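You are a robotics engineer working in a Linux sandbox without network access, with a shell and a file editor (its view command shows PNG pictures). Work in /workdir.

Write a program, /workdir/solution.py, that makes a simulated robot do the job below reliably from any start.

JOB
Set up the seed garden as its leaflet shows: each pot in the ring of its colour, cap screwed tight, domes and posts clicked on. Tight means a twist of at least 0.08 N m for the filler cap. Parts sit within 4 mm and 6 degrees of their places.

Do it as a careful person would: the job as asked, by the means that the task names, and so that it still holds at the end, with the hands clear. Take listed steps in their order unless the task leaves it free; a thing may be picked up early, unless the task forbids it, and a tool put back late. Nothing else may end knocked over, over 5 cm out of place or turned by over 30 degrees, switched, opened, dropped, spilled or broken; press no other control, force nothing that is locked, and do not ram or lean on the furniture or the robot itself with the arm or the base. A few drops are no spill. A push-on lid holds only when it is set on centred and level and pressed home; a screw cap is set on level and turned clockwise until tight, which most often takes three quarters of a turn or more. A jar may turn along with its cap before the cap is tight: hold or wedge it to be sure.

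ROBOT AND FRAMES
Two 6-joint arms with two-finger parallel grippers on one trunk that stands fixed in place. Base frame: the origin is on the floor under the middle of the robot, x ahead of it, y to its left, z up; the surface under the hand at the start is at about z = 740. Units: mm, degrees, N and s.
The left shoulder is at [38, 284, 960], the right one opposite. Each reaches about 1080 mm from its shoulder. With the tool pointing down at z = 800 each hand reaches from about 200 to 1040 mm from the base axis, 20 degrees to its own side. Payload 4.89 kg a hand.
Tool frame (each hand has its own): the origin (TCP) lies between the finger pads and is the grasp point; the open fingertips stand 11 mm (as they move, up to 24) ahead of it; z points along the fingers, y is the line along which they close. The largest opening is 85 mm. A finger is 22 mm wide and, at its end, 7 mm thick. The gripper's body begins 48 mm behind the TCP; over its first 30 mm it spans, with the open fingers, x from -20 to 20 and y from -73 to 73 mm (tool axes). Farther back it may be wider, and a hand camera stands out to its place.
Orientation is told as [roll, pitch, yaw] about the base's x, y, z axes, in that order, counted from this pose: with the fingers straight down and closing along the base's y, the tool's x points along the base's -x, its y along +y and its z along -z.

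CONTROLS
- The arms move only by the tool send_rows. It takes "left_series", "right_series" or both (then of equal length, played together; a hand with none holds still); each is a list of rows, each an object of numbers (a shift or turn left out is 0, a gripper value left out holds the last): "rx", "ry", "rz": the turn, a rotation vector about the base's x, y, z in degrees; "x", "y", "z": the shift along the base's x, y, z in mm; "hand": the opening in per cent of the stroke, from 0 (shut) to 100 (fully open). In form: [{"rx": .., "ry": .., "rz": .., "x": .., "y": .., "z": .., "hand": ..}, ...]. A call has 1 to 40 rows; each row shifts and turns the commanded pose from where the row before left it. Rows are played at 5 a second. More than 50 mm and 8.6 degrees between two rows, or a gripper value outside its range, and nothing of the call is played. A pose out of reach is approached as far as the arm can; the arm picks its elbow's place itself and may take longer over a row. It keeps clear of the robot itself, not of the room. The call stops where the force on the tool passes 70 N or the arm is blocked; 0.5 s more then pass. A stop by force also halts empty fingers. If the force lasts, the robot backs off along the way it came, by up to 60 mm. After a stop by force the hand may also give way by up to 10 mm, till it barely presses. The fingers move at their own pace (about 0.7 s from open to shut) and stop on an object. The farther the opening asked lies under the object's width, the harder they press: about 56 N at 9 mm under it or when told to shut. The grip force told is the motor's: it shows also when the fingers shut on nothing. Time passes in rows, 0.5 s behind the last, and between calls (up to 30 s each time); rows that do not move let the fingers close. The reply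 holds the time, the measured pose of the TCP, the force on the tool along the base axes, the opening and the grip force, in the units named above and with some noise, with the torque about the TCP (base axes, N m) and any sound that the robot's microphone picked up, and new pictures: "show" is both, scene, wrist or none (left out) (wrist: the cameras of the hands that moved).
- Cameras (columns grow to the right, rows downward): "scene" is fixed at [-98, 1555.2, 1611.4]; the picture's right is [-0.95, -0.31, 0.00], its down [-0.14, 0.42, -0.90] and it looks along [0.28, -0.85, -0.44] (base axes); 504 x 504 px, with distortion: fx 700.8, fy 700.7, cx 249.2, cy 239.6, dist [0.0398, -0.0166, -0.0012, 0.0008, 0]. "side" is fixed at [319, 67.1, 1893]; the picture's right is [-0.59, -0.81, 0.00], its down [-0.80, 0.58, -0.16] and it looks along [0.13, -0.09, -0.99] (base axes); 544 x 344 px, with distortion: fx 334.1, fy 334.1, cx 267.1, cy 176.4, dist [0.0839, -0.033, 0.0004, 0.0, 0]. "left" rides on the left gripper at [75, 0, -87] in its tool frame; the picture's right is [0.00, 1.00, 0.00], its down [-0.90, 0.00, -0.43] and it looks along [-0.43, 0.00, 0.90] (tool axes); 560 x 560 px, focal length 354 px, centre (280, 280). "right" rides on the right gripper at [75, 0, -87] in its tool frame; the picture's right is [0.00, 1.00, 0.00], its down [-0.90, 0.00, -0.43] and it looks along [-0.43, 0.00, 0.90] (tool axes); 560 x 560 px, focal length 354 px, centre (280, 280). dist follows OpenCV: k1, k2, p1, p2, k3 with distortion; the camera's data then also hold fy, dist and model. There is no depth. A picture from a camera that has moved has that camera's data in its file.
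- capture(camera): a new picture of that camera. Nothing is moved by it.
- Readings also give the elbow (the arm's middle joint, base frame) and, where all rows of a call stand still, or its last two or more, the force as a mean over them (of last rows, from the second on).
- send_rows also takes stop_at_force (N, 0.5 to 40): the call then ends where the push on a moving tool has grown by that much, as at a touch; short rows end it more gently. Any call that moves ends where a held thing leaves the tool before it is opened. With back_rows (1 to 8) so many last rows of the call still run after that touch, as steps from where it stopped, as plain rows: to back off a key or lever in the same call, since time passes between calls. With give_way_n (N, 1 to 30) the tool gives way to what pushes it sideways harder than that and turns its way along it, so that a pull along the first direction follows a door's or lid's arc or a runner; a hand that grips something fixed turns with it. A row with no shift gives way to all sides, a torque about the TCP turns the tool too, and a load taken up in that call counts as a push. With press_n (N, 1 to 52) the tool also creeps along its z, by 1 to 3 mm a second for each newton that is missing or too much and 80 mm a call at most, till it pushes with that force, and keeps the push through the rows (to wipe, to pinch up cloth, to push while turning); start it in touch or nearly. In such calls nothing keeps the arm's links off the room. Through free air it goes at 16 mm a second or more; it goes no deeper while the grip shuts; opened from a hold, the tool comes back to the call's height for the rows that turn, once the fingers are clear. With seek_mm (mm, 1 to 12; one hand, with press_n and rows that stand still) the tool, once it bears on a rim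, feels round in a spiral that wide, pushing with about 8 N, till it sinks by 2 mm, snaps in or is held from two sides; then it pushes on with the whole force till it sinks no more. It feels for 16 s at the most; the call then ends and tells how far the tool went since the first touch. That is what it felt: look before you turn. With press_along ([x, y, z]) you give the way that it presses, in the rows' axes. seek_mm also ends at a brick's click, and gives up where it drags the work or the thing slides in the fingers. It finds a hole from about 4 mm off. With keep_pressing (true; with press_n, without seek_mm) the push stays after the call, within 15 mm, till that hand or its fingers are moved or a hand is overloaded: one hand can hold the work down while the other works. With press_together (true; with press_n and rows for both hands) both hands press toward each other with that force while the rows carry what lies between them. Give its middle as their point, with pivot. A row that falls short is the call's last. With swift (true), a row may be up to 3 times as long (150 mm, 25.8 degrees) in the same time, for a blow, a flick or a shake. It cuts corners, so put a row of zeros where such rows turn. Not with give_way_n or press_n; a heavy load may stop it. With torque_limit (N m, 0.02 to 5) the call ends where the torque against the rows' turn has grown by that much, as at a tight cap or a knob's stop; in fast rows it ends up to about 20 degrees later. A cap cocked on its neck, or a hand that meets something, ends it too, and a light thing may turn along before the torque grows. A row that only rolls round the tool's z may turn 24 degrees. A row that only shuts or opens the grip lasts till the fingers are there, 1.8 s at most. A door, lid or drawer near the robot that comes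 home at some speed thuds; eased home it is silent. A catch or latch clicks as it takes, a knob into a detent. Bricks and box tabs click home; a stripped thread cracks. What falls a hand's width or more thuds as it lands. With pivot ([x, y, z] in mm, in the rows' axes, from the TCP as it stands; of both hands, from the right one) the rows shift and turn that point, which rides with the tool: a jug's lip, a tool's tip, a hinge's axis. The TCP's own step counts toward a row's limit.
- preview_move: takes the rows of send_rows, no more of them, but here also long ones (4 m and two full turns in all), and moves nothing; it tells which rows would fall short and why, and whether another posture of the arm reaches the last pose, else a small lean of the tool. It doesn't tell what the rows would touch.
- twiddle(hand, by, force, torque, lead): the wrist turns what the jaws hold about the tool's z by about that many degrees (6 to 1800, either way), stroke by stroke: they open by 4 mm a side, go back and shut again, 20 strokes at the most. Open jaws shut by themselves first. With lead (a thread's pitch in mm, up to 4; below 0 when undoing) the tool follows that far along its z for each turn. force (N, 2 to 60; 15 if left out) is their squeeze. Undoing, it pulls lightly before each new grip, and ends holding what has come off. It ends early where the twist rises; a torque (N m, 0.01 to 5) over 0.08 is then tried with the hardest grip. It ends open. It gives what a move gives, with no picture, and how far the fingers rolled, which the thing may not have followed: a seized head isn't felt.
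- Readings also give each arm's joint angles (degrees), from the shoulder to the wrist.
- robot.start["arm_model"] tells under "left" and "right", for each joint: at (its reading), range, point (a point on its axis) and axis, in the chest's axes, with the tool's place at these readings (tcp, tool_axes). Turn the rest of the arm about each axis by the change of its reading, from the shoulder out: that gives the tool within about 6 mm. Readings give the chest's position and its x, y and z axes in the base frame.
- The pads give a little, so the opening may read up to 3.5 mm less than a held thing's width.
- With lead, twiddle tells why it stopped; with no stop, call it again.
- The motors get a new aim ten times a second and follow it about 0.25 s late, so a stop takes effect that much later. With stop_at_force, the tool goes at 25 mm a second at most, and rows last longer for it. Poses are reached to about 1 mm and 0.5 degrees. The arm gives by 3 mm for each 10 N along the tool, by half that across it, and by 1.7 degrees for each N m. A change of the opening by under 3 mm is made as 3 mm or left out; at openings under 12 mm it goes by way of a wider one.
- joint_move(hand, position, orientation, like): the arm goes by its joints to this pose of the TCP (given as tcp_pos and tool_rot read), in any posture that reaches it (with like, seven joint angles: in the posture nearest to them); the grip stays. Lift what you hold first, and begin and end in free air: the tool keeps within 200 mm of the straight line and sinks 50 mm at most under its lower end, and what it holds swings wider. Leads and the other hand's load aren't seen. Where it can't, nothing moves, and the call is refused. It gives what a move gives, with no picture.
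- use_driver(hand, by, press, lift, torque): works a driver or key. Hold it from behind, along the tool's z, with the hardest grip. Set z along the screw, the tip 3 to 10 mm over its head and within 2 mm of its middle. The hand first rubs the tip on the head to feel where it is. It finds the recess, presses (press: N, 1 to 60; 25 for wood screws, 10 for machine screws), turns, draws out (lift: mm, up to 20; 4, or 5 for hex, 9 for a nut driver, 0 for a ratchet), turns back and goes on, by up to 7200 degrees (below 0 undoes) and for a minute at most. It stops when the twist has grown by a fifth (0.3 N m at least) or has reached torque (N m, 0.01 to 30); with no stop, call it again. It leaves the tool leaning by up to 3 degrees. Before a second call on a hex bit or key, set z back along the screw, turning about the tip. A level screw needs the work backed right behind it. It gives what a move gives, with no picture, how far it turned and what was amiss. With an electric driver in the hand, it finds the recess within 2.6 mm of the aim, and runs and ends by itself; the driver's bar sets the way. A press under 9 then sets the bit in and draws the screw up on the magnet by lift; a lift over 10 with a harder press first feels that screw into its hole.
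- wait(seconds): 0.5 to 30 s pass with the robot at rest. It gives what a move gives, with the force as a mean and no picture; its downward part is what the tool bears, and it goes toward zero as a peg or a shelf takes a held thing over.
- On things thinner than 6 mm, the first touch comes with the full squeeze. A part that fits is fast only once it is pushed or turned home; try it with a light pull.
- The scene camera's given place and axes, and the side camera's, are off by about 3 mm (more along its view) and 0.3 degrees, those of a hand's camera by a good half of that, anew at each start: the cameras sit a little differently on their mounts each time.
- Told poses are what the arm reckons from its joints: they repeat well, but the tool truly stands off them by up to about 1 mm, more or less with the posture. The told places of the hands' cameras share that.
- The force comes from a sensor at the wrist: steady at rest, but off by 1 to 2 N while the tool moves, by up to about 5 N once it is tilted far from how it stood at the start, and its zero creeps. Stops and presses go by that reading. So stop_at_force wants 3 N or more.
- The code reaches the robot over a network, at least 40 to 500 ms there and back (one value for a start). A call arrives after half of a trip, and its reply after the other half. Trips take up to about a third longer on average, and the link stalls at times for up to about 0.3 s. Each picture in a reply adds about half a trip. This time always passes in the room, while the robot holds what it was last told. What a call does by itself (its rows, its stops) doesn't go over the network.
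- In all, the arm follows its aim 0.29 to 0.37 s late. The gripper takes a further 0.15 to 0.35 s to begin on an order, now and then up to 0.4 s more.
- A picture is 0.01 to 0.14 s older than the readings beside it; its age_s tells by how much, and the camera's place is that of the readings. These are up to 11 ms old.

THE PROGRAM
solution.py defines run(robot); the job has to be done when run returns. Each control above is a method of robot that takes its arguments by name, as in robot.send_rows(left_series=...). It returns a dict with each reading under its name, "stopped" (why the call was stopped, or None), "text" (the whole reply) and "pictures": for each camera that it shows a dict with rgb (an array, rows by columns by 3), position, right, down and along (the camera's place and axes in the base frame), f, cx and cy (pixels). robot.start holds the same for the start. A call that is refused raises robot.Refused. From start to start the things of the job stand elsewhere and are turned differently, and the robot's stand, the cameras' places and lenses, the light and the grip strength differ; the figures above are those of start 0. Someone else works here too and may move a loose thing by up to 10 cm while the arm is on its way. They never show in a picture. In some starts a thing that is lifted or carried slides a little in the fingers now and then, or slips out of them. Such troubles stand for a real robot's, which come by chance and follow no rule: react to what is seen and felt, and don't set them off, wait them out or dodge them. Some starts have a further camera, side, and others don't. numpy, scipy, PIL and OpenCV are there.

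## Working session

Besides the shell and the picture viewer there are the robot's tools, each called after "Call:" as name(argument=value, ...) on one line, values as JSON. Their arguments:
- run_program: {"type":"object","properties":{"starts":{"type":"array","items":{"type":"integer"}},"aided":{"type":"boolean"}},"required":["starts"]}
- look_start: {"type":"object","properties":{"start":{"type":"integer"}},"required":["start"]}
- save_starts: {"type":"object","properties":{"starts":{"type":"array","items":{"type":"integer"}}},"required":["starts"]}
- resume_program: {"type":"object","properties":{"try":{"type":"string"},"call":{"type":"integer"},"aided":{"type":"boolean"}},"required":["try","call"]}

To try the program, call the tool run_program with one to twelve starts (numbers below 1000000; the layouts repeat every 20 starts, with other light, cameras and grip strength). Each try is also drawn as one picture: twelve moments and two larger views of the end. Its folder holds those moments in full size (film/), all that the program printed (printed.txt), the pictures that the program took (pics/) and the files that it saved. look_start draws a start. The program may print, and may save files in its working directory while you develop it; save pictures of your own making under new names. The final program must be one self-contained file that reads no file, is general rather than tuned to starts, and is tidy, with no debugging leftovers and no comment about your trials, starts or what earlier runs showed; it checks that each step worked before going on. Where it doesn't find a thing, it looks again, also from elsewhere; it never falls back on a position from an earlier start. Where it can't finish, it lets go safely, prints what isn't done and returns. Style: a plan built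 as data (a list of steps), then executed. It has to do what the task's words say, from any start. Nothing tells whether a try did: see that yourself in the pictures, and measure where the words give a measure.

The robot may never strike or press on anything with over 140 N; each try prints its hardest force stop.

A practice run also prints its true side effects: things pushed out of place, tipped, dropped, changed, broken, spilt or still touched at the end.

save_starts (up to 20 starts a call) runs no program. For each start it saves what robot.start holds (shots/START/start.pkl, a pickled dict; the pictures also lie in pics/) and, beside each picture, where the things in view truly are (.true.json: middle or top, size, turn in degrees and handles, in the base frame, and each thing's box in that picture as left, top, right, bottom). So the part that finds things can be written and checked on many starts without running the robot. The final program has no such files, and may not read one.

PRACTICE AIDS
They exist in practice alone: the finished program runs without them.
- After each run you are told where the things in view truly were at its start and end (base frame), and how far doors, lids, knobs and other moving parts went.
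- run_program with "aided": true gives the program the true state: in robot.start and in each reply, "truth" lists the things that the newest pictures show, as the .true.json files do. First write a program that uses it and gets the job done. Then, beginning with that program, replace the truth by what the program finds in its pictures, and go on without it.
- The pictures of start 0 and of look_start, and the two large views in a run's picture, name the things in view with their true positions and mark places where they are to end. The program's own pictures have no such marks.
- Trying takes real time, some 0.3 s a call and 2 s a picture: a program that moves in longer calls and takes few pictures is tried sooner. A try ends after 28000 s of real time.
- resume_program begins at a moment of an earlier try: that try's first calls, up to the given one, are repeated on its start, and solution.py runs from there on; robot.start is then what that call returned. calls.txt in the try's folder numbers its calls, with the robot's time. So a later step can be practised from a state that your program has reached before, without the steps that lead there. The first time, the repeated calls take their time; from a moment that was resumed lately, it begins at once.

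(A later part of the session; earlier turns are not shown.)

```bash
cd /workdir && wc -l src/*.py && cat src/p1_vision.py
```

```text
  117 src/hooks.py
  556 src/p1_vision.py
  137 src/p2_arm.py
  351 src/p3_bench.py
  180 src/p4_job.py
 1341 total
"""Sets up the seed garden as its leaflet shows.

Each part is found with a hand's camera by fitting its drawn shape to the edges in the
picture.  It is measured again in the fingers just over its place, set in by feel, and
checked in a new picture before the next step of PLAN begins.
Lengths are in mm, angles in degrees; a pose is a 4 x 4 matrix.
"""
from dataclasses import dataclass, field, replace
from functools import cached_property

import cv2
import numpy as np
from scipy.spatial.transform import Rotation


# ---------------------------------------------------------------------------- poses

def shift(x=0.0, y=0.0, z=0.0):
    pose = np.eye(4)
    pose[:3, 3] = x, y, z
    return pose


def turn(x=0.0, y=0.0, z=0.0):
    """The turn by a rotation vector."""
    pose = np.eye(4)
    pose[:3, :3] = Rotation.from_rotvec([x, y, z], degrees=True).as_matrix()
    return pose


def inverse(pose):
    return np.linalg.inv(pose)


def carry(pose, points):
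    return np.asarray(points, float) @ pose[:3, :3].T + pose[:3, 3]


def origin(pose):
    return pose[:3, 3].copy()


def moved_to(pose, point):
    return shift(*(point - origin(pose))) @ pose


def heading(pose):
    return float(np.degrees(np.arctan2(pose[1, 0], pose[0, 0])))


def lean(pose):
    return float(np.degrees(np.arccos(np.clip(pose[2, 2], -1, 1))))


def turn_between(first, second):
    """The rotation vector, in base axes, that takes the first pose's axes to the second's."""
    return Rotation.from_matrix(second[:3, :3] @ first[:3, :3].T).as_rotvec(degrees=True)


def length(vector):
    return float(np.linalg.norm(vector))


def unit(vectors):
    return vectors / np.maximum(np.linalg.norm(vectors, axis=-1, keepdims=True), 1e-9)


def spread(first, last):
    return np.linspace(first, last, int(abs(last - first) / 8) + 2)


# ---------------------------------------------------------------------------- shapes
# An edge yields sample points with their tangents and the way out of the surface that it
# bounds.  Its cue tells that surface from its surroundings: a colour, "light", "dark" or "any".

@dataclass
class Rim:
    """A level circle; half is +1 for the arc that faces the eye, -1 for the far one."""
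    z: float
    radius: float
    cue: str
    half: int = 0
    centre: tuple = (0, 0)

    def sample(self, eye):
        angle = np.linspace(0, 2 * np.pi, int(np.clip(2.2 * self.radius, 12, 40)), endpoint=False)
        out = np.c_[np.cos(angle), np.sin(angle), 0 * angle]
        points = np.array([*self.centre, self.z]) + self.radius * out
        facing = np.sum(unit(eye - points) * out, axis=1)
        keep = facing * self.half >= (0.08 if self.half > 0 else 0)
        if eye[2] < self.z:
            out = 0.2 * out + [0, 0, -1 if self.half > 0 and self.z < 5 else 1]
        return points[keep], np.cross([0, 0, 1], out)[keep], out[keep]


@dataclass
class Flank:
    """The two outlines of a cone from radius r0 at z0 to radius r1 at z1."""
    z0: float
    r0: float
    z1: float
    r1: float
    cue: str
    centre: tuple = (0, 0)

    def sample(self, eye):
        to_eye = eye[:2] - self.centre
        slope = (self.r1 - self.r0) / (self.z1 - self.z0)
        cosine = (self.r0 + slope * (eye[2] - self.z0)) / max(length(to_eye), 1e-6)
        if abs(cosine) > 0.9:
            return np.zeros((3, 0, 3))
        z = np.linspace(self.z0, self.z1, int(np.clip((self.z1 - self.z0) / 3, 3, 24)))
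        angle = np.arctan2(to_eye[1], to_eye[0]) + np.repeat([1, -1], len(z)) * np.arccos(cosine)
        out = np.c_[np.cos(angle), np.sin(angle), 0 * angle]
        z = np.tile(z, 2)[:, None]
        points = np.array([*self.centre, 0]) + (self.r0 + slope * (z - self.z0)) * out + z * [0, 0, 1]
        return points, slope * out + [0, 0, 1], out


@dataclass
class Frame:
    """The straight sides of a level rectangle, without its round corners."""
    z: float
    half_x: float
    half_y: float
    corner: float
    cue: str
    centre: tuple = (0, 0)

    def sample(self, eye):
        points, outs = [], []
        for out in np.array([[1, 0, 0], [-1, 0, 0], [0, 1, 0], [0, -1, 0]]):
            reach, span = (self.half_x, self.half_y) if out[0] else (self.half_y, self.half_x)
            along = np.linspace(-1, 1, int(np.clip(span / 4, 5, 26)))[:, None] * (span - self.corner)
            points.append(np.array([*self.centre, self.z]) + reach * out + along * np.cross([0, 0, 1], out))
            outs.append(np.tile(out, (len(along), 1)))
        outs = np.concatenate(outs).astype(float)
        return np.concatenate(points), np.cross([0, 0, 1], outs), outs


@dataclass
class Cone:
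    z0: float
    r0: float
    z1: float
    r1: float
    centre: tuple = (0, 0)

    def gap(self, points):
        """How far the points lie outside; below zero inside."""
        z = points[..., 2]
        radius = np.interp(z, [self.z0, self.z1], [self.r0, self.r1])
        aside = np.linalg.norm(points[..., :2] - self.centre, axis=-1) - radius
        return np.maximum(aside, np.maximum(self.z0 - z, z - self.z1))

    def points(self):
        z, angle = np.meshgrid(spread(self.z0, self.z1), np.radians(np.arange(0, 360, 15)))
        radius = np.interp(z, [self.z0, self.z1], [self.r0, self.r1])
        return np.stack([radius * np.cos(angle), radius * np.sin(angle), z], -1).reshape(-1, 3) + [*self.centre, 0]


@dataclass
class Box:
    x: tuple
    y: tuple
    z: tuple

    def gap(self, points):
        low, high = np.sort([self.x, self.y, self.z]).T
        return np.max(np.maximum(low - points, points - high), axis=-1)

    def points(self):
        return np.stack(np.meshgrid(spread(*self.x), spread(*self.y), spread(*self.z)), -1).reshape(-1, 3)


@dataclass
class Shape:
    """Edges to look for and solids that hide or hinder, with the origin under the middle."""
    name: str
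    height: float
    radius: float
    edges: list
    solids: list
    round: bool = True
    flat: float = 1.0    # the share of its width along y that a grip leaves it
    tint: str = None     # the colour by which it is told from others of its shape

    @cached_property
    def points(self):
        return np.concatenate([solid.points() for solid in self.solids])

    def outline(self, eye):
        parts = [edge.sample(eye) for edge in self.edges]
        cues = np.repeat([edge.cue for edge in self.edges], [len(part[0]) for part in parts])
        return (*(np.concatenate([part[i] for part in parts]) * [1, self.flat, 1] for i in range(3)), cues)


RING_COLOURS = ("green", "purple", "yellow", "orange")
RINGS = dict(zip(RING_COLOURS, [(-99, -20), (-33, -20), (33, -20), (99, -20)]))
SLEEVE, NECK, HANDLE = (-66, 34), (66, 34), (0, 31)
PEGS = [(157, -20), (-157, -20)]

TANK = Shape("tank", 75, 175, [
    Frame(74.5, 139.6, 59.7, 16, "light"), Frame(74.5, 136.6, 56.7, 14, "dark"),
    Frame(74.5, 139.6, 59.7, 16, "sage"), Frame(2, 140, 60, 16, "sage"),
    Rim(33.3, 17.3, "light", 0, SLEEVE), Rim(33.3, 13.9, "dark", 0, SLEEVE),
    *[Frame(29, 14.5, 14.7, 4, "light", (np.sign(x) * 156.5, y)) for x, y in PEGS],
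    *[Frame(29, 14.5, 14.7, 4, "sage", (np.sign(x) * 156.5, y)) for x, y in PEGS]],
    [*[Box((-140, 140), (side * 57, side * 60), (0, 75)) for side in (1, -1)],
     *[Box((side * 137, side * 140), (-60, 60), (0, 75)) for side in (1, -1)],
     Cone(0, 17.3, 22, 17.3, SLEEVE)], round=False)

LUG = Shape("lug", 43, 21, [
    Frame(29.3, 14.7, 14.7, 4, "sage"), Frame(29.3, 14.7, 14.7, 4, "light"),
    *2 * [Rim(42.3, 3.7, "any"), Rim(29.5, 4, "any", 1)]],
    [Box((-14.7, 14.7), (-14.7, 14.7), (0, 29)), Cone(29, 3.7, 42, 3.7)])

RACK = Shape("rack", 22, 42, [], [Box((-19, 19), (-38, 38), (0, 22))])

DECK = Shape("deck", 10.5, 155, [
    *[Rim(10.5, 25.4, colour, 0, ring) for colour, ring in RINGS.items()],
    Frame(10.4, 143.1, 63.1, 18, "light"), Rim(10.5, 7.4, "dark", 0, SLEEVE), Rim(21.5, 10.2, "dark", 0, NECK)],
    [Box((-143, 143), (-63, 63), (7.5, 10.5)), Box((-136, 136), (-56, 56), (0, 7.5)),
     Box((-28, 28), (25, 37), (10.5, 31)), Cone(10.5, 14, 21.5, 14, NECK)], round=False)

BAR = Shape("lamp bar", 14, 172, [
    Frame(14, 120.1, 10, 2, "sage"), Frame(13.9, 171.1, 20, 10, "light"),
    *[Rim(14, 4.8, "dark", 0, (x, 0)) for x, _ in PEGS]],
    [Box((-171, 171), (-20, 20), (0, 14))], round=False)

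FLOAT = Shape("float", 79, 13, [
    Rim(77.3, 5, "red", -1), Flank(69, 5, 76, 5, "red"), Rim(68, 5, "red", 1), Flank(24, 5, 65, 5, "any"),
    Rim(18.5, 13.1, "light"), Flank(3, 13.1, 16, 13.1, "any"), Rim(1, 13.1, "any", 1)],
    [Cone(0, 13, 18.5, 13), Cone(18.5, 5, 79, 5)])

CAP = Shape("cap", 15.5, 17, [
    Rim(14.8, 16.9, "sage", -1), Rim(14.8, 16.9, "light", 1), Rim(0, 16.8, "any", 1)],
    [Cone(0, 17, 15, 17)])

SEATED_POT = Shape("pot", 59.3, 21, [
    *2 * [Rim(58.7, 13.9, "dark")], Rim(59.3, 17.2, "light", 1), Rim(53.3, 20.7, "light", 1)],
    [Cone(0, 12.2, 41, 16), Cone(41, 20.8, 53.3, 20.8), Cone(53.3, 17.2, 59.3, 17.2)])
POTS = {colour: replace(SEATED_POT, name=colour + " pot", tint=colour, edges=[
    Rim(58.3, 13.3, "dark"), Rim(59.3, 17.2, "light", 1), Rim(53.3, 20.7, "light", 1), Rim(59.3, 17.2, colour, -1),
    Rim(53.3, 20.8, colour, -1), Flank(42, 20.8, 52, 20.8, colour)]) for colour in RING_COLOURS}
BARE_POTS = {colour: replace(pot, edges=[*pot.edges, Flank(3, 12.5, 40, 15.9, colour), Rim(0.3, 12.1, colour, 1)])
             for colour, pot in POTS.items()}

SPONGE = Shape("sponge", 65.5, 12.5, [
    Rim(65.2, 12.4, "any", -1), Rim(65.2, 12.4, "light", 1), *2 * [Rim(65.4, 2.8, "dark")],
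    Flank(26, 10, 63, 12.3, "any")],
    [Cone(0, 8.4, 65.2, 12.4)], tint="brown")
HELD_SPONGE = replace(SPONGE, edges=[
    Rim(65.2, 12.4, "dark", -1), Flank(3, 8.6, 52, 11.6, "any"), Rim(0.5, 8.1, "any", 1)])

DOME = Shape("dome", 31, 20.6, [
    Rim(26, 20, "any", -1), Flank(2, 20.6, 24, 20.5, "any"), Rim(0.5, 20.7, "any", 1)],
    [Cone(0, 20.5, 26, 20.3), Cone(26, 20, 30, 8)], tint="blue")

POST = Shape("post", 156, 7.5, [
    Rim(154.4, 3.9, "dark", -1), Flank(142, 3.9, 153, 3.9, "dark"), Rim(140, 3.9, "dark", 1),
    Rim(140, 7.2, "light"), Flank(12, 7.45, 137, 7.45, "any"), Rim(0, 7.45, "any", 1)],
    [Cone(0, 7.5, 140, 7.5), Cone(140, 3.9, 155, 3.9)])


def fingertips(opening):
    """How far the fingertips stand ahead of the TCP."""
    return 24.0 - 13.0 * (max(opening - 10, 0) / 75) ** 2


def gripper(opening):
    """The hand's solids in the tool frame."""
    tip, half = fingertips(opening), opening / 2
    solids = [Box((-20, 20), (-40, 40), (-80, -48)), Cone(-300, 52, -70, 40), Cone(-300, 28, -64, 24, (72, 0))]
    for side in (1, -1):
        solids += [Box((-11, 11), (side * half, side * (half + 7)), (tip - 38, tip)),
                   Box((-8, 8), (side * half, side * (half + 13)), (tip - 38, tip - 6)),
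                   Box((-18, 18), (side * (half + 1), side * (half + 20)), (-60, tip - 38)),
                   Box((-14, 14), (side * half, side * (half / 2 + 52)), (-80, tip - 38))]
    return solids


@dataclass(eq=False)
class Thing:
    shape: Shape
    pose: np.ndarray
    score: float = 0.0

    def gap(self, points):
        local = carry(inverse(self.pose), points) / [1, self.shape.flat, 1]
        return np.min([solid.gap(local) for solid in self.shape.solids], axis=0)

    @property
    def points(self):
        return carry(self.pose, self.shape.points)


# ---------------------------------------------------------------------------- pictures
# Colour: hue, hue tolerance, least saturation, most saturation, least value, most value.
COLOURS = {
    "sage": (143, 24, 0.08, 0.42, 0.12, 2), "red": (1, 9, 0.42, 2, 0.2, 2),
    "green": (121, 14, 0.24, 2, 0.05, 2), "purple": (264, 16, 0.22, 2, 0.05, 2),
    "yellow": (48, 12, 0.36, 2, 0.12, 2), "orange": (19, 11, 0.45, 2, 0.12, 2),
    "brown": (23, 8, 0.25, 0.75, 0.05, 0.85), "blue": (203, 18, 0.07, 0.5, 0.15, 2)}


def white_of(rgb):
    """The camera's colour cast, from the picture's light and nearly grey parts."""
    pixels = rgb[::4, ::4].reshape(-1, 3).astype(float)
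    top = pixels.max(axis=1)
    pixels = pixels[(top < 245) & (top > 90) & (np.ptp(pixels, axis=1) < 0.22 * top)]
    if len(pixels) < 200:
        return np.ones(3)
    pixels = pixels[pixels.sum(axis=1) >= np.median(pixels.sum(axis=1))]
    return np.median(pixels / pixels.mean(axis=1, keepdims=True), axis=0)


def read(image, pixels):
    """The image's values at the pixels, interpolated."""
    flat = np.clip(np.nan_to_num(pixels.reshape(-1, 2)), 0, np.array(image.shape[1::-1]) - 1.001)
    column, row = flat.astype(int).T
    right, down = (flat % 1).T.reshape(2, -1, *[1] * (image.ndim - 2))
    values = ((image[row, column] * (1 - right) + image[row, column + 1] * right) * (1 - down)
              + (image[row + 1, column] * (1 - right) + image[row + 1, column + 1] * right) * down)
    return values.reshape(pixels.shape[:-1] + image.shape[2:])


@dataclass(eq=False)
class Lens:
    """What is learnt about one hand's camera: its colour cast and how it sits on its mount."""
    white: np.ndarray
    mount: np.ndarray = field(default_factory=lambda: np.eye(4))


class View:
    """A picture of a hand's camera, with the hand's pose and opening at that time."""

    def __init__(self, picture, lens, tool, opening, bias=0):
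        self.lens, self.tool, self.opening = lens, tool, opening
        self.told = shift(*np.add(picture["position"], bias))
        axes = np.array([picture["right"], picture["down"], picture["along"]], float).T
        self.told[:3, :3] = Rotation.from_matrix(axes).as_matrix()
        self.focal, self.middle = picture["f"], np.array([picture["cx"], picture["cy"]]) - 0.5
        balanced = np.minimum(picture["rgb"] * (lens.white.max() / lens.white / 255), 1)
        self.rgb = cv2.GaussianBlur(balanced.astype(np.float32), (0, 0), 0.7)
        self.maps = {}

    @property
    def pose(self):
        return self.told @ self.lens.mount

    def project(self, points):
        local = carry(inverse(self.pose), points)
        return self.focal * local[..., :2] / np.maximum(local[..., 2:], 1.0) + self.middle

    def project_edges(self, points, tangents, outs):
        """The pixels of edge points, and the edges' outward normals in the picture."""
        pixels = self.project(points)
        normals = unit(self.project(points + 0.05 * tangents) - pixels)[..., ::-1] * [1, -1]
        outward = np.sum(normals * (self.project(points + 0.05 * outs) - pixels), axis=-1, keepdims=True)
        return pixels, np.where(outward < 0, -normals, normals)

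    @cached_property
    def free(self):
        """One where the picture shows the room, zero on its border and round the gripper."""
        mask = np.zeros(self.rgb.shape[:2], np.uint8)
        mask[2:-2, 2:-2] = 1
        for box in gripper(self.opening):
            if isinstance(box, Box):
                corners = [(x, y, z) for x in box.x for y in box.y for z in box.z]
                hull = cv2.convexHull(self.project(carry(self.tool, corners)).astype(np.int32))
                cv2.fillConvexPoly(mask, hull, 0)
        return cv2.erode(mask, np.ones((9, 9), np.uint8)).astype(np.float32)

    def map(self, cue, blur=0.0):
        """How much each pixel is of a colour; for the other cues its brightness, or all its channels."""
        if (cue, blur) not in self.maps:
            if blur:
                image = cv2.GaussianBlur(self.map(cue), (0, 0), blur)
            elif cue not in COLOURS:
                image = self.rgb if cue == "any" else self.rgb.mean(axis=2, keepdims=True)
            else:
                hue, saturation, value = cv2.split(cv2.cvtColor(self.rgb, cv2.COLOR_RGB2HSV))
                middle, tolerance, s_low, s_high, v_low, v_high = COLOURS[cue]
                glare = np.clip((value - 0.82) / 0.15, 0, 1)    # it shifts hues and washes them out
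                tolerance, s_low = tolerance + 10 * glare, s_low * (1 - 0.4 * glare)
                margins = [(tolerance - np.abs((hue - middle + 180) % 360 - 180)) / 4,
                           (saturation - s_low) / (0.3 * s_low), (s_high - saturation) / 0.1,
                           (value - v_low) / 0.06, (v_high - value) / 0.1]
                image = np.clip(0.5 + np.min(margins, axis=0), 0, 1).astype(np.float32)
            self.maps[cue, blur] = image
        return self.maps[cue, blur]

    def agreement(self, pixels, normals, cues, reach, blur=0.0):
        """How well the two sides of each edge point bear out its cue, from -1 to 1.

        The edge points run along the first axis."""
        result = np.zeros(pixels.shape[:-1])
        for cue in set(cues):
            chosen = cues == cue
            inside, outside = (read(self.map(cue, blur), pixels[chosen] + side * reach * normals[chosen])
                               for side in (-1, 1))
            step = inside - outside
            if cue not in COLOURS:
                step = {"light": step, "dark": -step, "any": np.abs(step)}[cue].max(axis=-1)
                step = step / np.minimum(0.02 + 0.08 * (inside + outside).mean(axis=-1), 0.12)
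            result[chosen] = np.clip(step, -1, 1)
        return result

    def find_edges(self, pixels, normals, cues, reach):
        """For each edge point the offset along its normal to the likeliest edge, and that edge's quality."""
        offsets = np.arange(-reach - 1, reach + 1.01, 0.5)
        line = pixels[:, None] + offsets[:, None] * normals[:, None]
        sideways = normals[:, None, ::-1] * [1, -1]
        profile = sum(read(self.rgb, line + step * sideways) for step in (-1, 0, 1)) / 3
        slope = np.linalg.norm(profile[:, 2:] - profile[:, :-2], axis=2)
        before, here, after = slope[:, :-2], slope[:, 1:-1], slope[:, 2:]
        offsets, line = offsets[2:-2], line[:, 2:-2]
        quality = np.clip(2 * self.agreement(line, np.broadcast_to(normals[:, None], line.shape), cues, 2.0), 0, 1)
        quality *= np.clip(here / 0.02 - 0.5, 0, 1) * ((here >= before) & (here > after))
        best = np.argmax(quality * np.sqrt(here) * np.exp(-(offsets / reach) ** 2), axis=1)
        pick = np.arange(len(best)), best
        fine = 0.25 * (before - after)[pick] / np.minimum((before - 2 * here + after)[pick], -1e-6)
        return offsets[best] + np.clip(fine, -0.25, 0.25), quality[pick]


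# ---------------------------------------------------------------------------- finding and measuring

def visible_outline(shape, pose, view, others):
    """The edge points, in the base frame, that neither the thing itself nor anything else hides."""
    eye = origin(view.pose)
    points, tangents, outs, cues = shape.outline(carry(inverse(pose), eye))
    points, tangents, outs = carry(pose, points), tangents @ pose[:3, :3].T, outs @ pose[:3, :3].T
    steps = np.r_[2.5:100:2.5, 100:length(eye - origin(pose)):5]
    rays = points[:, None] + steps[:, None] * unit(eye - points)[:, None]
    seen = read(view.free, view.project(points)) > 0.99
    seen &= Thing(shape, pose).gap(rays).min(axis=1) > -0.6
    for other in others:
        if length((origin(other.pose) - origin(pose))[:2]) < shape.radius + other.shape.radius + 160:
            seen[seen] &= other.gap(rays[seen]).min(axis=1, initial=1) > -0.3
    return points[seen], tangents[seen], outs[seen], cues[seen]


def rate(shape, pose, views, others=()):
    """The share of the visible outline that the pictures bear out.

    Little outline earns little, and so does a thing of the wrong colour."""
    found, coloured = [], []
    for view in views:
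        points, tangents, outs, cues = visible_outline(shape, pose, view, others)
        middle = view.project(carry(pose, [0, 0, 0.85 * shape.height]) + square(9, 3))
        showing = read(view.free, middle)
        if shape.tint and showing @ read(view.map(shape.tint), middle) < 0.35 * showing.sum():
            return 0.0
        if len(points):
            pixels, normals = view.project_edges(points, tangents, outs)
            offsets, quality = view.find_edges(pixels, normals, cues, 2.5)
            found.extend(quality * np.exp(-(offsets / 1.3) ** 4))
            for colour in COLOURS.keys() & set(cues):
                coloured.extend(read(view.map(colour), (pixels - 2 * normals)[cues == colour]))
    share = sum(found) / max(len(found), 20 if shape.round else 70)
    return float(min(share, 0.25 + np.mean(coloured)) if len(coloured) > 10 else share)


def fit(shape, pose, views, slack, others=(), frame=None, reaches=(6, 4, 3, 2, 2), mount_slack=None):
    """Moves a shape from its guessed pose onto the edges in the pictures.

    slack: how far it may shift and turn along and about the axes of frame (by default the base's
    axes at the shape's origin).  With mount_slack the camera's mount is fitted along with it."""
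    frame = shift(*origin(pose)) if frame is None else frame
    scale = np.r_[slack, mount_slack if mount_slack else np.zeros(6)].astype(float)
    guess, lens, mount, change = pose, views[0].lens, views[0].lens.mount, np.zeros(12)
    for reach in reaches:
        rows, misses, weights = [], [], []
        for view in views:
            points, tangents, outs, cues = visible_outline(shape, pose, view, others)
            if not len(points):
                continue
            pixels, normals = view.project_edges(points, tangents, outs)
            offsets, quality = view.find_edges(pixels, normals, cues, reach)
            local = carry(inverse(view.pose), points)
            push = np.c_[normals, -np.sum(normals * local[:, :2], axis=1) / local[:, 2]] * view.focal / local[:, 2:]
            in_frame = push @ view.pose[:3, :3].T @ frame[:3, :3]
            arm = carry(inverse(frame), points)
            rows.append(scale * np.c_[in_frame, np.radians(np.cross(arm, in_frame)),
                                      -push, -np.radians(np.cross(local, push))])
            misses.append(offsets)
            weights.append(quality)
        if not rows:
            break
        rows, misses, weights = (np.concatenate(part) for part in (rows, misses, weights))
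        step = np.zeros(12)
        for tolerance in np.geomspace(reach, max(reach / 5, 0.45), 6):
            weight = weights / (1 + ((misses - rows @ step) / tolerance) ** 2) ** 1.5
            step = np.linalg.solve(rows.T @ (weight[:, None] * rows) + np.eye(12), rows.T @ (weight * misses) - change)
        change += step
        amount = change * scale
        pose = frame @ shift(*amount[:3]) @ turn(*amount[3:6]) @ inverse(frame) @ guess
        if mount_slack:
            lens.mount = mount @ shift(*amount[6:9]) @ turn(*amount[9:])
    return Thing(shape, pose, rate(shape, pose, views, others))


def rough_scores(shape, pose, shifts, view, step):
    """How well the picture suits the shape at pose plus each of the shifts, to within step."""
    eye = origin(view.pose)
    points, tangents, outs, cues = shape.outline(carry(inverse(pose), eye))
    if not shape.round:
        points, tangents, outs, cues = points[::3], tangents[::3], outs[::3], cues[::3]
    axes, points = pose[:3, :3].T, carry(pose, points)
    _, normals = view.project_edges(points, tangents @ axes, outs @ axes)
    pixels = view.project(points[:, None] + shifts)
    reach = max(1.5, round(0.7 * step * view.focal / length(eye - origin(pose))))
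    agreement = view.agreement(pixels, np.broadcast_to(normals[:, None], pixels.shape), cues, reach, reach / 2)
    weights = np.where(cues == "any", 0.6, 1.0)
    return weights @ (np.maximum(agreement, -0.3) * read(view.free, pixels)) / weights.sum()


def square(half, step):
    ticks = np.arange(-half, half + 1e-6, step)
    return np.stack([*np.meshgrid(ticks, ticks), np.zeros((len(ticks),) * 2)], axis=-1).reshape(-1, 3)


LEVEL_SLACK = (8, 8, 0.7, 0, 0, 4)


def search(shape, view, centre, half, others=(), attitude=np.eye(4), turns=(0,), most=6):
    """Things of this shape with their origin at centre's height and within half of it, the best first.

    They are looked for in the attitude turned about the vertical by each of turns."""
    step, tile = (2.5, 20) if shape.round else (9, 72)
    tile = min(tile, step * np.ceil(half / step))
    tiles = int(np.ceil((half - tile) / (2 * tile)))
    shifts, seeds = square(tile, step), []
    colours = [cue for cue in [shape.tint] + [edge.cue for edge in shape.edges] if cue in COLOURS]
    for place in centre + square(2 * tile * tiles, 2 * tile):
        around = view.project(place + square(tile + shape.radius, step) + [0, 0, 0.9 * shape.height * attitude[2, 2]])
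        showing = read(view.free, around) * (read(view.map(colours[0], 2), around) if colours else 1)
        if showing.max() > 0.3:
            for angle in turns:
                pose = shift(*place) @ turn(z=angle) @ attitude
                scores = rough_scores(shape, pose, shifts, view, step)
                seeds.append((scores.max(), shift(*shifts[scores.argmax()]) @ pose))
    tried, found = [], []
    for _, pose in sorted(seeds, key=lambda seed: -seed[0]):
        if len(tried) < most and all(length(origin(pose) - origin(other)) > 12
                                     or length(turn_between(pose, other)) > 20 for other in tried):
            tried.append(pose)
            if len(turns) > 1:
                shifts = square(step, step / 3)
                options = [moved_to(turn(z=angle) @ pose, origin(pose)) for angle in np.linspace(-4, 4, 9)]
                scores = np.array([rough_scores(shape, option, shifts, view, 3) for option in options])
                best = np.unravel_index(scores.argmax(), scores.shape)
                pose = shift(*shifts[best[1]]) @ options[best[0]]
            found.append(fit(shape, pose, [view], LEVEL_SLACK, others, reaches=(4, 3, 2, 2)))
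    return sorted(found, key=lambda thing: -thing.score)
```

```bash
cd /workdir && cat src/p2_arm.py
```

```text
# ---------------------------------------------------------------------------- arms

DOWN = turn(y=180)
STILL = [{"x": 0.0}]
STROKE = 85.3
YAW_LIMIT = 136


class Mishap(Exception):
    """Something went otherwise than planned, so that the step has to be taken up afresh."""


def pointing(yaw, pitch=0.0):
    return turn(z=yaw) @ turn(y=pitch) @ DOWN


def yaw_of(tool):
    """The tool's turn about the vertical, apart from its lean."""
    *_, z, w = Rotation.from_matrix((tool @ DOWN)[:3, :3]).as_quat()
    return float((np.degrees(2 * np.arctan2(z, w)) + 180) % 360 - 180)


def above(pose, height):
    return shift(z=height) @ pose


def at_height(pose, z):
    return above(pose, z - pose[2, 3])


def jaws(opening):
    return {} if opening is None else {"hand": float(np.clip(100 * opening / STROKE, 0, 100))}


class Arm:
    """One arm: its readings, the pose that it was last told, its camera and what it holds."""

    def __init__(self, robot, side):
        self.robot, self.side = robot, side
        self.lens, self.calibrated = None, False
        self.bias = np.zeros(3)               # makes its places agree with the other arm's
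        self.load, self.in_hand = None, None  # the part in the fingers and its pose in the tool frame
        self.sounds = []
        self.note(robot.start)
        self.aim = self.tool
        self.camera = carry(inverse(self.tool), robot.start["pictures"][side]["position"])

    def note(self, reply):
        side = self.side
        attitude = Rotation.from_euler("xyz", reply[f"{side}_tool_rot"], degrees=True).as_rotvec(degrees=True)
        self.tool = shift(*(reply[f"{side}_tcp_pos"] + self.bias)) @ turn(*attitude) @ DOWN
        self.opening, self.grip_force = reply[f"{side}_grip_width"], reply[f"{side}_grasp_force"]
        self.sounds += [line for line in reply["text"].splitlines() if line.startswith("heard")]
        if self.load:
            self.load.pose = self.tool @ self.in_hand
        return reply

    def grips(self, part):
        return self.grip_force > 1.2 and abs(self.opening - part.kind.width + 2) < 5

    def play(self, rows, **options):
        """Plays the rows; tells why they were stopped, or None."""
        for first in range(0, len(rows), 40):
            reply = self.note(self.robot.send_rows(**{f"{self.side}_series": rows[first:first + 40]}, **options))
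            if reply["stopped"] or "press_n" in options:
                self.aim = self.tool
            if self.load and not self.grips(self.load):
                part, self.load = self.load, None
                part.lost = True
                raise Mishap(f"the {part.name} slipped out of the fingers")
            if reply["stopped"]:
                return reply["stopped"]
        return None

    def rows_to(self, goal, pace):
        """Rows of pace mm at most that lead straight to the goal, turning the way that the wrist allows."""
        swing = yaw_of(goal) - yaw_of(self.aim)
        if abs(swing) > 150:
            halfway = moved_to(turn(z=swing / 2) @ self.aim, (origin(self.aim) + origin(goal)) / 2)
            return self.rows_to(halfway, pace) + self.rows_to(goal, pace)
        way, spin = origin(goal) - origin(self.aim), turn_between(self.aim, goal)
        count = int(max(length(way) / pace, length(spin) / 8)) + 1
        self.aim = goal
        return count * [dict(zip(("x", "y", "z", "rx", "ry", "rz"), (np.r_[way, spin] / count).tolist()))]

    def move(self, *goals, pace=45, opening=None, within=3.0):
        """Goes through free air by way of the goals; the jaws take the opening after the first of them."""
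        for _ in range(3):
            legs = [self.rows_to(goal, min(pace, 30) if self.load else pace) + 2 * STILL for goal in goals]
            legs[0][-1] = STILL[0] | jaws(opening)
            stopped = self.play(sum(legs, []))
            if stopped and "left the tool" not in stopped:
                raise Mishap(f"the {self.side} arm was {stopped}")
            if stopped:
                continue
            way, spin = origin(self.tool) - origin(self.aim), turn_between(self.aim, self.tool)
            miss = max(length(way), 1.5 * length(spin))
            share = 1 if miss > 1.3 else 0.4   # small misses are mostly the motors' steps
            self.aim = moved_to(turn(*share * spin) @ self.aim, origin(self.aim) + share * way)
            if miss < within:
                return
            goals = goals[-1:]
        if length(origin(self.tool) - origin(goals[-1])) > 3:
            raise Mishap(f"the {self.side} arm fell short of its goal")

    def feel(self, *goals, force=5, pace=2):
        """Goes slowly by way of the goals till it touches something; tells how much of the way is left."""
        self.play([row for goal in goals for row in self.rows_to(goal, pace) + STILL], stop_at_force=force)
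        return length(origin(goals[-1]) - origin(self.tool))

    def sink(self, *goals):
        """Goes down among things, ready to stop at a touch."""
        if self.feel(*goals, force=6, pace=5) > 3:
            self.move(above(self.tool, 15), pace=10)
            raise Mishap(f"the {self.side} hand met something on its way down")

    def press(self, force, *goals, **options):
        """Pushes down with that force, for a moment or on the way through the goals."""
        rows = [row for goal in goals for row in self.rows_to(goal, 4)] or 7 * STILL
        return self.play(rows, press_n=force, press_along=[0, 0, -1], **options)

    def set_opening(self, opening):
        for _ in range(3):
            if not self.play([jaws(opening)] + 2 * STILL):
                return

    def look(self):
        picture = self.robot.capture(camera=self.side)["pictures"][self.side]
        self.lens = self.lens or Lens(white_of(picture["rgb"]))
        return View(picture, self.lens, self.tool, self.opening, self.bias)

    def viewpoint(self, target, distance, yaw=0.0, pitch=0.0, aside=0.0):
        """The pose from which the camera has the target at that distance, in the clear part of its picture."""
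        attitude = pointing(yaw, pitch)
        return moved_to(attitude, target - carry(attitude, self.camera + [-0.18 * distance, aside, distance]))
```

```bash
cd /workdir && cat src/p3_bench.py
```

```text
# ---------------------------------------------------------------------------- the kit

@dataclass(eq=False)
class Kind:
    """How parts of one shape are told and held."""
    shape: Shape
    sure: float                 # the least score at which a find is believed
    grip: tuple = (0, 0, 0)     # the TCP in the part's frame
    width: float = 0            # between the pads
    squeeze: float = 12         # how far under that width the jaws are driven
    twins: tuple = tuple(range(0, 360, 15))   # the turns that leave the part as it was
    peek: tuple = (190, 0, 0)   # to see past it: the camera's distance, its further yaw, and how far it looks aside
    held: Shape = None          # how it looks in the fingers and in its seat, where that differs
    seated: Shape = None
    racked: bool = False
    soft: bool = False


KIT = {
    "tank": Kind(TANK, 0.72, twins=(0,)),
    "deck": Kind(DECK, 0.65, (*HANDLE, 37), 12, twins=(0,), peek=(300, 90, 60)),
    "lamp bar": Kind(BAR, 0.8, (-34, 0, 24.5), 40, twins=(0, 180), peek=(190, 0, 65)),
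    "float": Kind(FLOAT, 0.55, (0, 0, 72), 10),
    "cap": Kind(CAP, 0.6, (0, 0, 26), 34),
    **{f"post {number}": Kind(POST, 0.52, (0, 0, 110), 15) for number in (1, 2)},
    **{f"sponge {number}": Kind(SPONGE, 0.5, (0, 0, 73), 24.8, 4.5, held=HELD_SPONGE, racked=True, soft=True)
       for number in (1, 2, 3, 4)},
    **{f"dome {number}": Kind(DOME, 0.42, (0, 0, 26.5), 41.2, 4.5) for number in (1, 2, 3, 4)},
    **{f"{colour} pot": Kind(POTS[colour], 0.5, (0, 0, 66.5), 41.4, 5, held=BARE_POTS[colour], seated=SEATED_POT,
                             racked=True) for colour in RING_COLOURS}}


class Part(Thing):
    def __init__(self, name, kind, pose, fitted=False):
        super().__init__(kind.shape, pose)
        self.name, self.kind = name, kind
        self.fitted = fitted    # it belongs to the garden and goes where that goes
        self.lost = False       # it has left the fingers and not been seen since
        self.home = pose        # where it stood at first


# ---------------------------------------------------------------------------- the workbench

MAT_HEIGHT = 750


class Bench:
    """The two arms, and what is known of the things on the table."""

    def __init__(self, robot):
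        self.robot = robot
        self.arms = {side: Arm(robot, side) for side in ("left", "right")}
        self.working = None
        self.parts, self.racks, self.level = {}, [], MAT_HEIGHT

    def others(self, *parts):
        return [part for part in self.parts.values() if part not in parts] + self.racks

    @property
    def garden(self):
        """The part by which the place of all that is built together is best seen."""
        return self.parts["deck" if self.parts["deck"].fitted else "tank"]

    # ---- getting about

    def take_arm(self, place):
        """The arm on the side of that place, with the other one out of its way."""
        border = self.parts["tank"].pose[1, 3] - 110 if self.parts else -200
        arm = self.arms["left" if place[1] > border else "right"]
        if arm is not self.working:
            self.park(self.arms["right" if arm.side == "left" else "left"])
            self.working = arm
        return arm

    def park(self, arm):
        self.travel(arm, moved_to(pointing(0), [400, 520 if arm.side == "left" else -520, self.level + 330]))

    def safe_height(self, arm, start, goal):
        """The TCP's height at which hand and load pass over all that stands near the way."""
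        way = np.linspace(origin(start), origin(goal), 20)[:, :2]
        hang, reach = 25, 130
        if arm.load:
            offsets = arm.load.points - origin(arm.tool)
            hang, reach = max(hang, -offsets[:, 2].min()), max(reach, 40 + np.hypot(*offsets[:, :2].T).max())
        tops = [other.points[:, 2].max() for other in self.others(arm.load)
                if np.hypot(*(way - origin(other.pose)[:2]).T).min() < reach + other.shape.radius]
        if len(self.parts) < len(KIT):
            tops.append(self.level + POST.height)
        return max(tops + [self.level + 60]) + hang + 18

    def travel(self, arm, goal, **options):
        """Up, across and down."""
        start = arm.aim
        height = max(self.safe_height(arm, start, goal), min(start[2, 3], goal[2, 3]))
        clear = at_height(goal, max(goal[2, 3], self.safe_height(arm, goal, goal)))
        arm.move(*[at_height(pose, height) for pose in (start, clear) if pose[2, 3] < height - 1], clear, **options)
        if clear[2, 3] > goal[2, 3]:
            arm.sink(goal)

    def look_at(self, arm, target, distance, yaw=0.0, pitch=0.0, aside=0.0):
        """A picture of the target, from farther off if things stand in the way."""
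        pose = arm.viewpoint(target, distance, yaw, pitch, aside)
        while pose[2, 3] < self.safe_height(arm, pose, pose):
            distance += 5
            pose = arm.viewpoint(target, distance, yaw, pitch, aside)
        self.travel(arm, pose)
        return arm.look()

    def room(self, tool, opening, part):
        """The gap, as far as it matters, between the hand at that pose and all but the part."""
        local = carry(inverse(tool), np.concatenate([other.points for other in self.others(part)]))
        local = local[(np.hypot(*local[:, :2].T) < 125) & (local[:, 2] < fingertips(opening) - 1)]
        return min(solid.gap(local).min(initial=14) for solid in gripper(opening))

    def roomiest(self, tools, opening, part, yaw):
        """Of these poses of the hand the one with most room, and among those with enough the nearest to yaw."""
        return max(tools, key=lambda tool: self.room(tool, opening, part) - 0.01 * abs(yaw_of(tool) - yaw)
                   - 100 * (abs(yaw_of(tool)) > YAW_LIMIT))

    # ---- finding

    def survey(self):
        """Finds the tank, and round about it the rest of the kit."""
        self.parts, self.racks = {}, []
        for x, y, pitch in [(520, 100, 8), (700, 100, -5), (520, -150, 8), (520, 350, 8), (350, 100, 8)]:
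            target = np.array([x, y, self.level])
            if not self.parts:
                self.collect(["tank"], self.look_at(self.take_arm(target), target, 460, 0, pitch), target, 250)
        if not self.parts:
            raise Mishap("the tank is nowhere to be seen")
        tank = self.parts["tank"]
        self.level = tank.pose[2, 3]
        for x, y in [(-55, 270), (-55, 0), (-55, -300), (-160, 300), (20, 330), (-55, 450), (-55, 150),
                     (-190, 0), (-55, -150), (-160, -300), (20, -300), (-55, -450)]:
            missing = [name for name in KIT if name not in self.parts]
            if missing:
                target = origin(tank.pose) + [x, y, 0]
                self.collect(missing, self.look_at(self.take_arm(target), target, 410, 0, 8), target, 170)
        if len(self.parts) < len(KIT):
            raise Mishap("nowhere to be seen: " + ", ".join(name for name in KIT if name not in self.parts))
        for number, peg in enumerate(PEGS, 1):
            name = f"lug {number}"
            self.parts[name] = Part(name, Kind(LUG, 0.4), tank.pose @ shift(*peg), fitted=True)
        for part in self.parts.values():
            if part.kind.racked:
                self.racks.append(Thing(RACK, moved_to(tank.pose, origin(part.pose))))

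    def collect(self, names, view, centre, half):
        """Notes which of these parts the picture shows."""
        finds = {}
        for name in names:
            kind = KIT[name]
            if kind.shape.name not in finds:
                finds[kind.shape.name] = self.candidates(kind, view, centre, half, self.others())
            if finds[kind.shape.name]:
                self.parts[name] = Part(name, kind, finds[kind.shape.name].pop(0).pose, fitted=name == "tank")

    def candidates(self, kind, view, centre, half, others):
        """The believable finds of a kind that stand clear of other things, the best first."""
        turns = (0,) if kind.shape.round else np.arange(0, 360 / len(kind.twins), 5)
        finds = []
        for found in search(kind.shape, view, centre, half, others, turns=turns, most=8):
            core = carry(found.pose, [0, 0, 0.8 * kind.shape.height])
            if found.score >= kind.sure and all(other.gap(core) > 4 for other in others + finds):
                finds.append(found)
        return finds

    def calibrate(self, arm):
        """Learns how the camera sits on the hand, from the deck seen from several sides."""
        deck = self.parts["deck"]
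        middle, others = carry(deck.pose, [0, -10, 10]), self.others(deck)
        views = [self.look_at(arm, middle, distance, yaw, pitch) for distance, yaw, pitch in
                 [(200, 90, 0), (320, 90, -18), (260, 0, 18), (300, -90, -20), (200, -90, 0)]]
        start = fit(DECK, deck.pose, views[-1:], LEVEL_SLACK, others, reaches=(10, 8, 6, 4))
        found = fit(DECK, start.pose, views, (8, 8, 8, 0.5, 0.5, 3), others,
                    reaches=(10, 8, 6, 4, 3, 2, 2), mount_slack=(3, 3, 3, 0.5, 0.5, 0.5))
        if found.score < 0.75 or min(rate(DECK, found.pose, [view], others) for view in views) < 0.5:
            arm.lens.mount = np.eye(4)
            self.hunt(arm, deck, views[-1])
            raise Mishap("the pictures of the deck don't agree")
        change = origin(found.pose) - origin(deck.pose)
        if any(other.calibrated for other in self.arms.values()):
            arm.bias = np.array([0, 0, -change[2]])
            arm.tool, arm.aim = above(arm.tool, -change[2]), above(arm.aim, -change[2])
        else:
            self.level = found.pose[2, 3]
            for thing in self.others():
                thing.pose = at_height(thing.pose, self.level)
        self.settle(deck, shift(*origin(found.pose)[:2], deck.pose[2, 3]) @ turn(z=heading(found.pose)))
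        arm.calibrated = True

    def settle(self, part, pose):
        """Notes the part's pose; with the garden goes all that is fitted to it."""
        if part is self.garden:
            change = pose @ inverse(part.pose)
            for other in self.parts.values():
                if other.fitted and other is not part:
                    other.pose = change @ other.pose
        part.pose, part.lost = pose, False

    def measure(self, part, views, pose, rise=0.0):
        """The best fit of the part within a few millimetres of that pose, and within rise of its height."""
        others, slack = self.others(part), (3, 3, rise, 0, 0, 0 if part.shape.round else 2)
        shifts = square(4, 1)
        likeliest = shifts[rough_scores(part.shape, pose, shifts, views[0], 1).argmax()]
        return max((fit(part.shape, guess, views, slack, others, reaches=(5, 4, 3, 2, 2))
                    for guess in (pose, shift(*likeliest) @ pose)), key=lambda found: found.score)

    def follow(self, part, views, sure=None):
        """Measures the part at its known place; tells whether it is there."""
        found = self.measure(part, views, part.pose)
        there = min(rate(part.shape, found.pose, [view], self.others(part)) for view in views) >= (sure or part.kind.sure)
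        if there:
            self.settle(part, found.pose)
        return there

    def hunt(self, arm, part, view=None):
        """Looks for a part that isn't where it was: in this picture, then from further places."""
        last = origin(part.pose)
        for offset in [None] * bool(view) + [(0, 0), (-110, 0), (0, 140), (0, -140), (70, 0)]:
            if offset:
                view = self.look_at(arm, last + [*offset, 0], 340, 0, 5)
            for height in [last[2]] if part.fitted else (self.level, self.level - 10):
                centre = np.array([*last[:2], height])
                for found in self.candidates(part.kind, view, centre, 160, self.others(part))[:1]:
                    self.settle(part, at_height(found.pose, height))
                    return
        raise Mishap(f"the {part.name} is nowhere to be seen")

    def check_neighbours(self, arm, part, view):
        """Makes sure that the loose parts round about still stand where they were seen."""
        for other in list(self.parts.values()):
            if other is part or other.fitted or other.lost or length(origin(other.pose) - origin(part.pose)) > 170:
                continue
            in_sight = len(visible_outline(other.shape, other.pose, view, self.others(other))[0])
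            whole = len(other.shape.outline(carry(inverse(other.pose), origin(view.pose)))[0])
            if in_sight > 0.7 * whole and self.measure(other, [view], other.pose).score < 0.55 * other.kind.sure:
                self.hunt(arm, other, view)
                raise Mishap(f"the {other.name} has been moved")

    # ---- handling

    def fetch(self, part):
        """Takes hold of the part wherever it is; gives the arm that has it."""
        arm = self.take_arm(origin(part.pose))
        part.shape = part.kind.shape
        if not arm.calibrated:
            self.calibrate(arm)
        if part.lost:
            part.pose = shift(*origin(part.pose)[:2], self.level)
            self.hunt(arm, part)
        self.take_hold(arm, part)
        return arm

    def take_hold(self, arm, part):
        """Looks at the part from afar and from near by, and closes the fingers on it."""
        kind = part.kind
        opening = kind.width + 20

        def grasp(yaw):
            tools = [part.pose @ turn(z=twin) @ shift(*kind.grip) @ DOWN for twin in kind.twins]
            return self.roomiest(tools, opening, part, yaw)

        tool, views = grasp(0), []
        for height in (max(self.safe_height(arm, tool, tool), tool[2, 3] + 120), part.points[:, 2].max() + 42):
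            if views:
                arm.sink(at_height(tool, height))
            else:
                self.travel(arm, at_height(tool, height), opening=opening)
            views.append(arm.look())
            if not self.follow(part, views, 0.8 * kind.sure):
                self.hunt(arm, part, views[-1])
                raise Mishap(f"the {part.name} has been moved")
            if len(views) == 1:
                self.check_neighbours(arm, part, views[0])
                tool = grasp(yaw_of(tool))
                if self.room(tool, opening, part) < 0 and part.shape.height < 2 * part.shape.radius:
                    self.draw_back(arm, part)
                    raise Mishap(f"the {part.name} was hemmed in")
                self.travel(arm, at_height(tool, height))
        tool = grasp(yaw_of(tool)) if not part.shape.round else moved_to(tool, carry(part.pose, kind.grip))
        arm.sink(at_height(tool, height - 6), tool)
        self.close_on(arm, part)

    def close_on(self, arm, part):
        kind, opening = part.kind, arm.opening
        arm.set_opening(kind.width - kind.squeeze)
        if not arm.grips(part):
            arm.set_opening(opening)
            raise Mishap(f"the fingers did not close on the {part.name}")
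        if part.shape.round:
            part.pose = shift(*origin(part.pose)) @ turn(z=yaw_of(arm.tool))
        flat = (arm.opening + 0.5) / kind.width if kind.soft else 1.0
        part.shape = replace(kind.held or kind.shape, flat=flat, tint=None)
        arm.load, arm.in_hand = part, inverse(arm.tool) @ part.pose

    def fingertips_on(self, arm, part):
        """Sets the shut fingers on the middle of the part's top."""
        top = carry(part.pose, [0, 0, part.shape.height]) + [0, 0, fingertips(0)]
        yaws = [yaw_of(arm.tool), *range(-135, 136, 15)]
        tool = self.roomiest([moved_to(pointing(yaw), top) for yaw in yaws], 0, part, yaws[0])
        if length(origin(arm.tool)[:2] - top[:2]) > 10 or yaw_of(tool) != yaws[0]:
            self.travel(arm, above(tool, 30))
        arm.move(above(tool, 10), opening=0, within=1)
        if arm.feel(above(tool, -6)) < 1:
            raise Mishap(f"the {part.name} cannot be felt")

    def draw_back(self, arm, part):
        """Draws a low part under the fingertips back to where it stood at first."""
        way = shift(*(origin(part.home) - origin(part.pose))[:2])
        self.fingertips_on(arm, part)
        arm.press(12)
        arm.press(12, way @ arm.aim)
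        arm.move(above(arm.aim, 20), pace=10)
        part.pose, part.lost = way @ part.pose, True

    def measure_load(self, arm, view):
        """Measures how the load sits in the fingers, where it may have slid or swung."""
        part, tool = arm.load, arm.tool
        shifts = np.array([(x, 0, z) for x in range(-2, 3) for z in range(-4, 25)]) @ tool[:3, :3].T
        seeds = []
        for swing in range(-24, 25, 3):
            pose = tool @ shift(z=12) @ turn(y=swing) @ shift(z=-12) @ arm.in_hand
            scores = rough_scores(part.shape, pose, shifts, view, 1)
            seeds.append((scores.max() + (swing == 0), shift(*shifts[scores.argmax()]) @ pose))
        slack = (2, 1.5, 1.5, 0.3, 1, 0 if part.shape.round else 0.5)
        finds = [fit(part.shape, pose, [view], slack, frame=tool @ shift(z=12), reaches=(5, 4, 3, 2, 2))
                 for pose in [part.pose] + [pose for _, pose in sorted(seeds, key=lambda seed: -seed[0])[:3]]]
        found = max(finds, key=lambda thing: thing.score - 0.08 * (thing is not finds[0])
                    - min(0.03 * length(turn_between(part.pose, thing.pose)), 0.2))
        if found.score > (0.3 if found is finds[0] else 0.45):
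            arm.in_hand, part.pose = inverse(tool) @ found.pose, found.pose

    def release(self, arm):
        """Opens the fingers and lifts them clear of the part."""
        part, arm.load = arm.load, None
        part.lost = True
        arm.set_opening(part.kind.width + 11)
        arm.move(at_height(arm.aim, part.points[:, 2].max() + 36), pace=20)

    def clear_away(self):
        """Stands what is still in the fingers back where it was taken from, and parks the arms."""
        for arm in self.arms.values():
            if arm.load:
                home = arm.load.home @ inverse(arm.in_hand)
                self.travel(arm, above(home, 30))
                arm.feel(above(home, -3))
                self.release(arm)
            self.park(arm)
```

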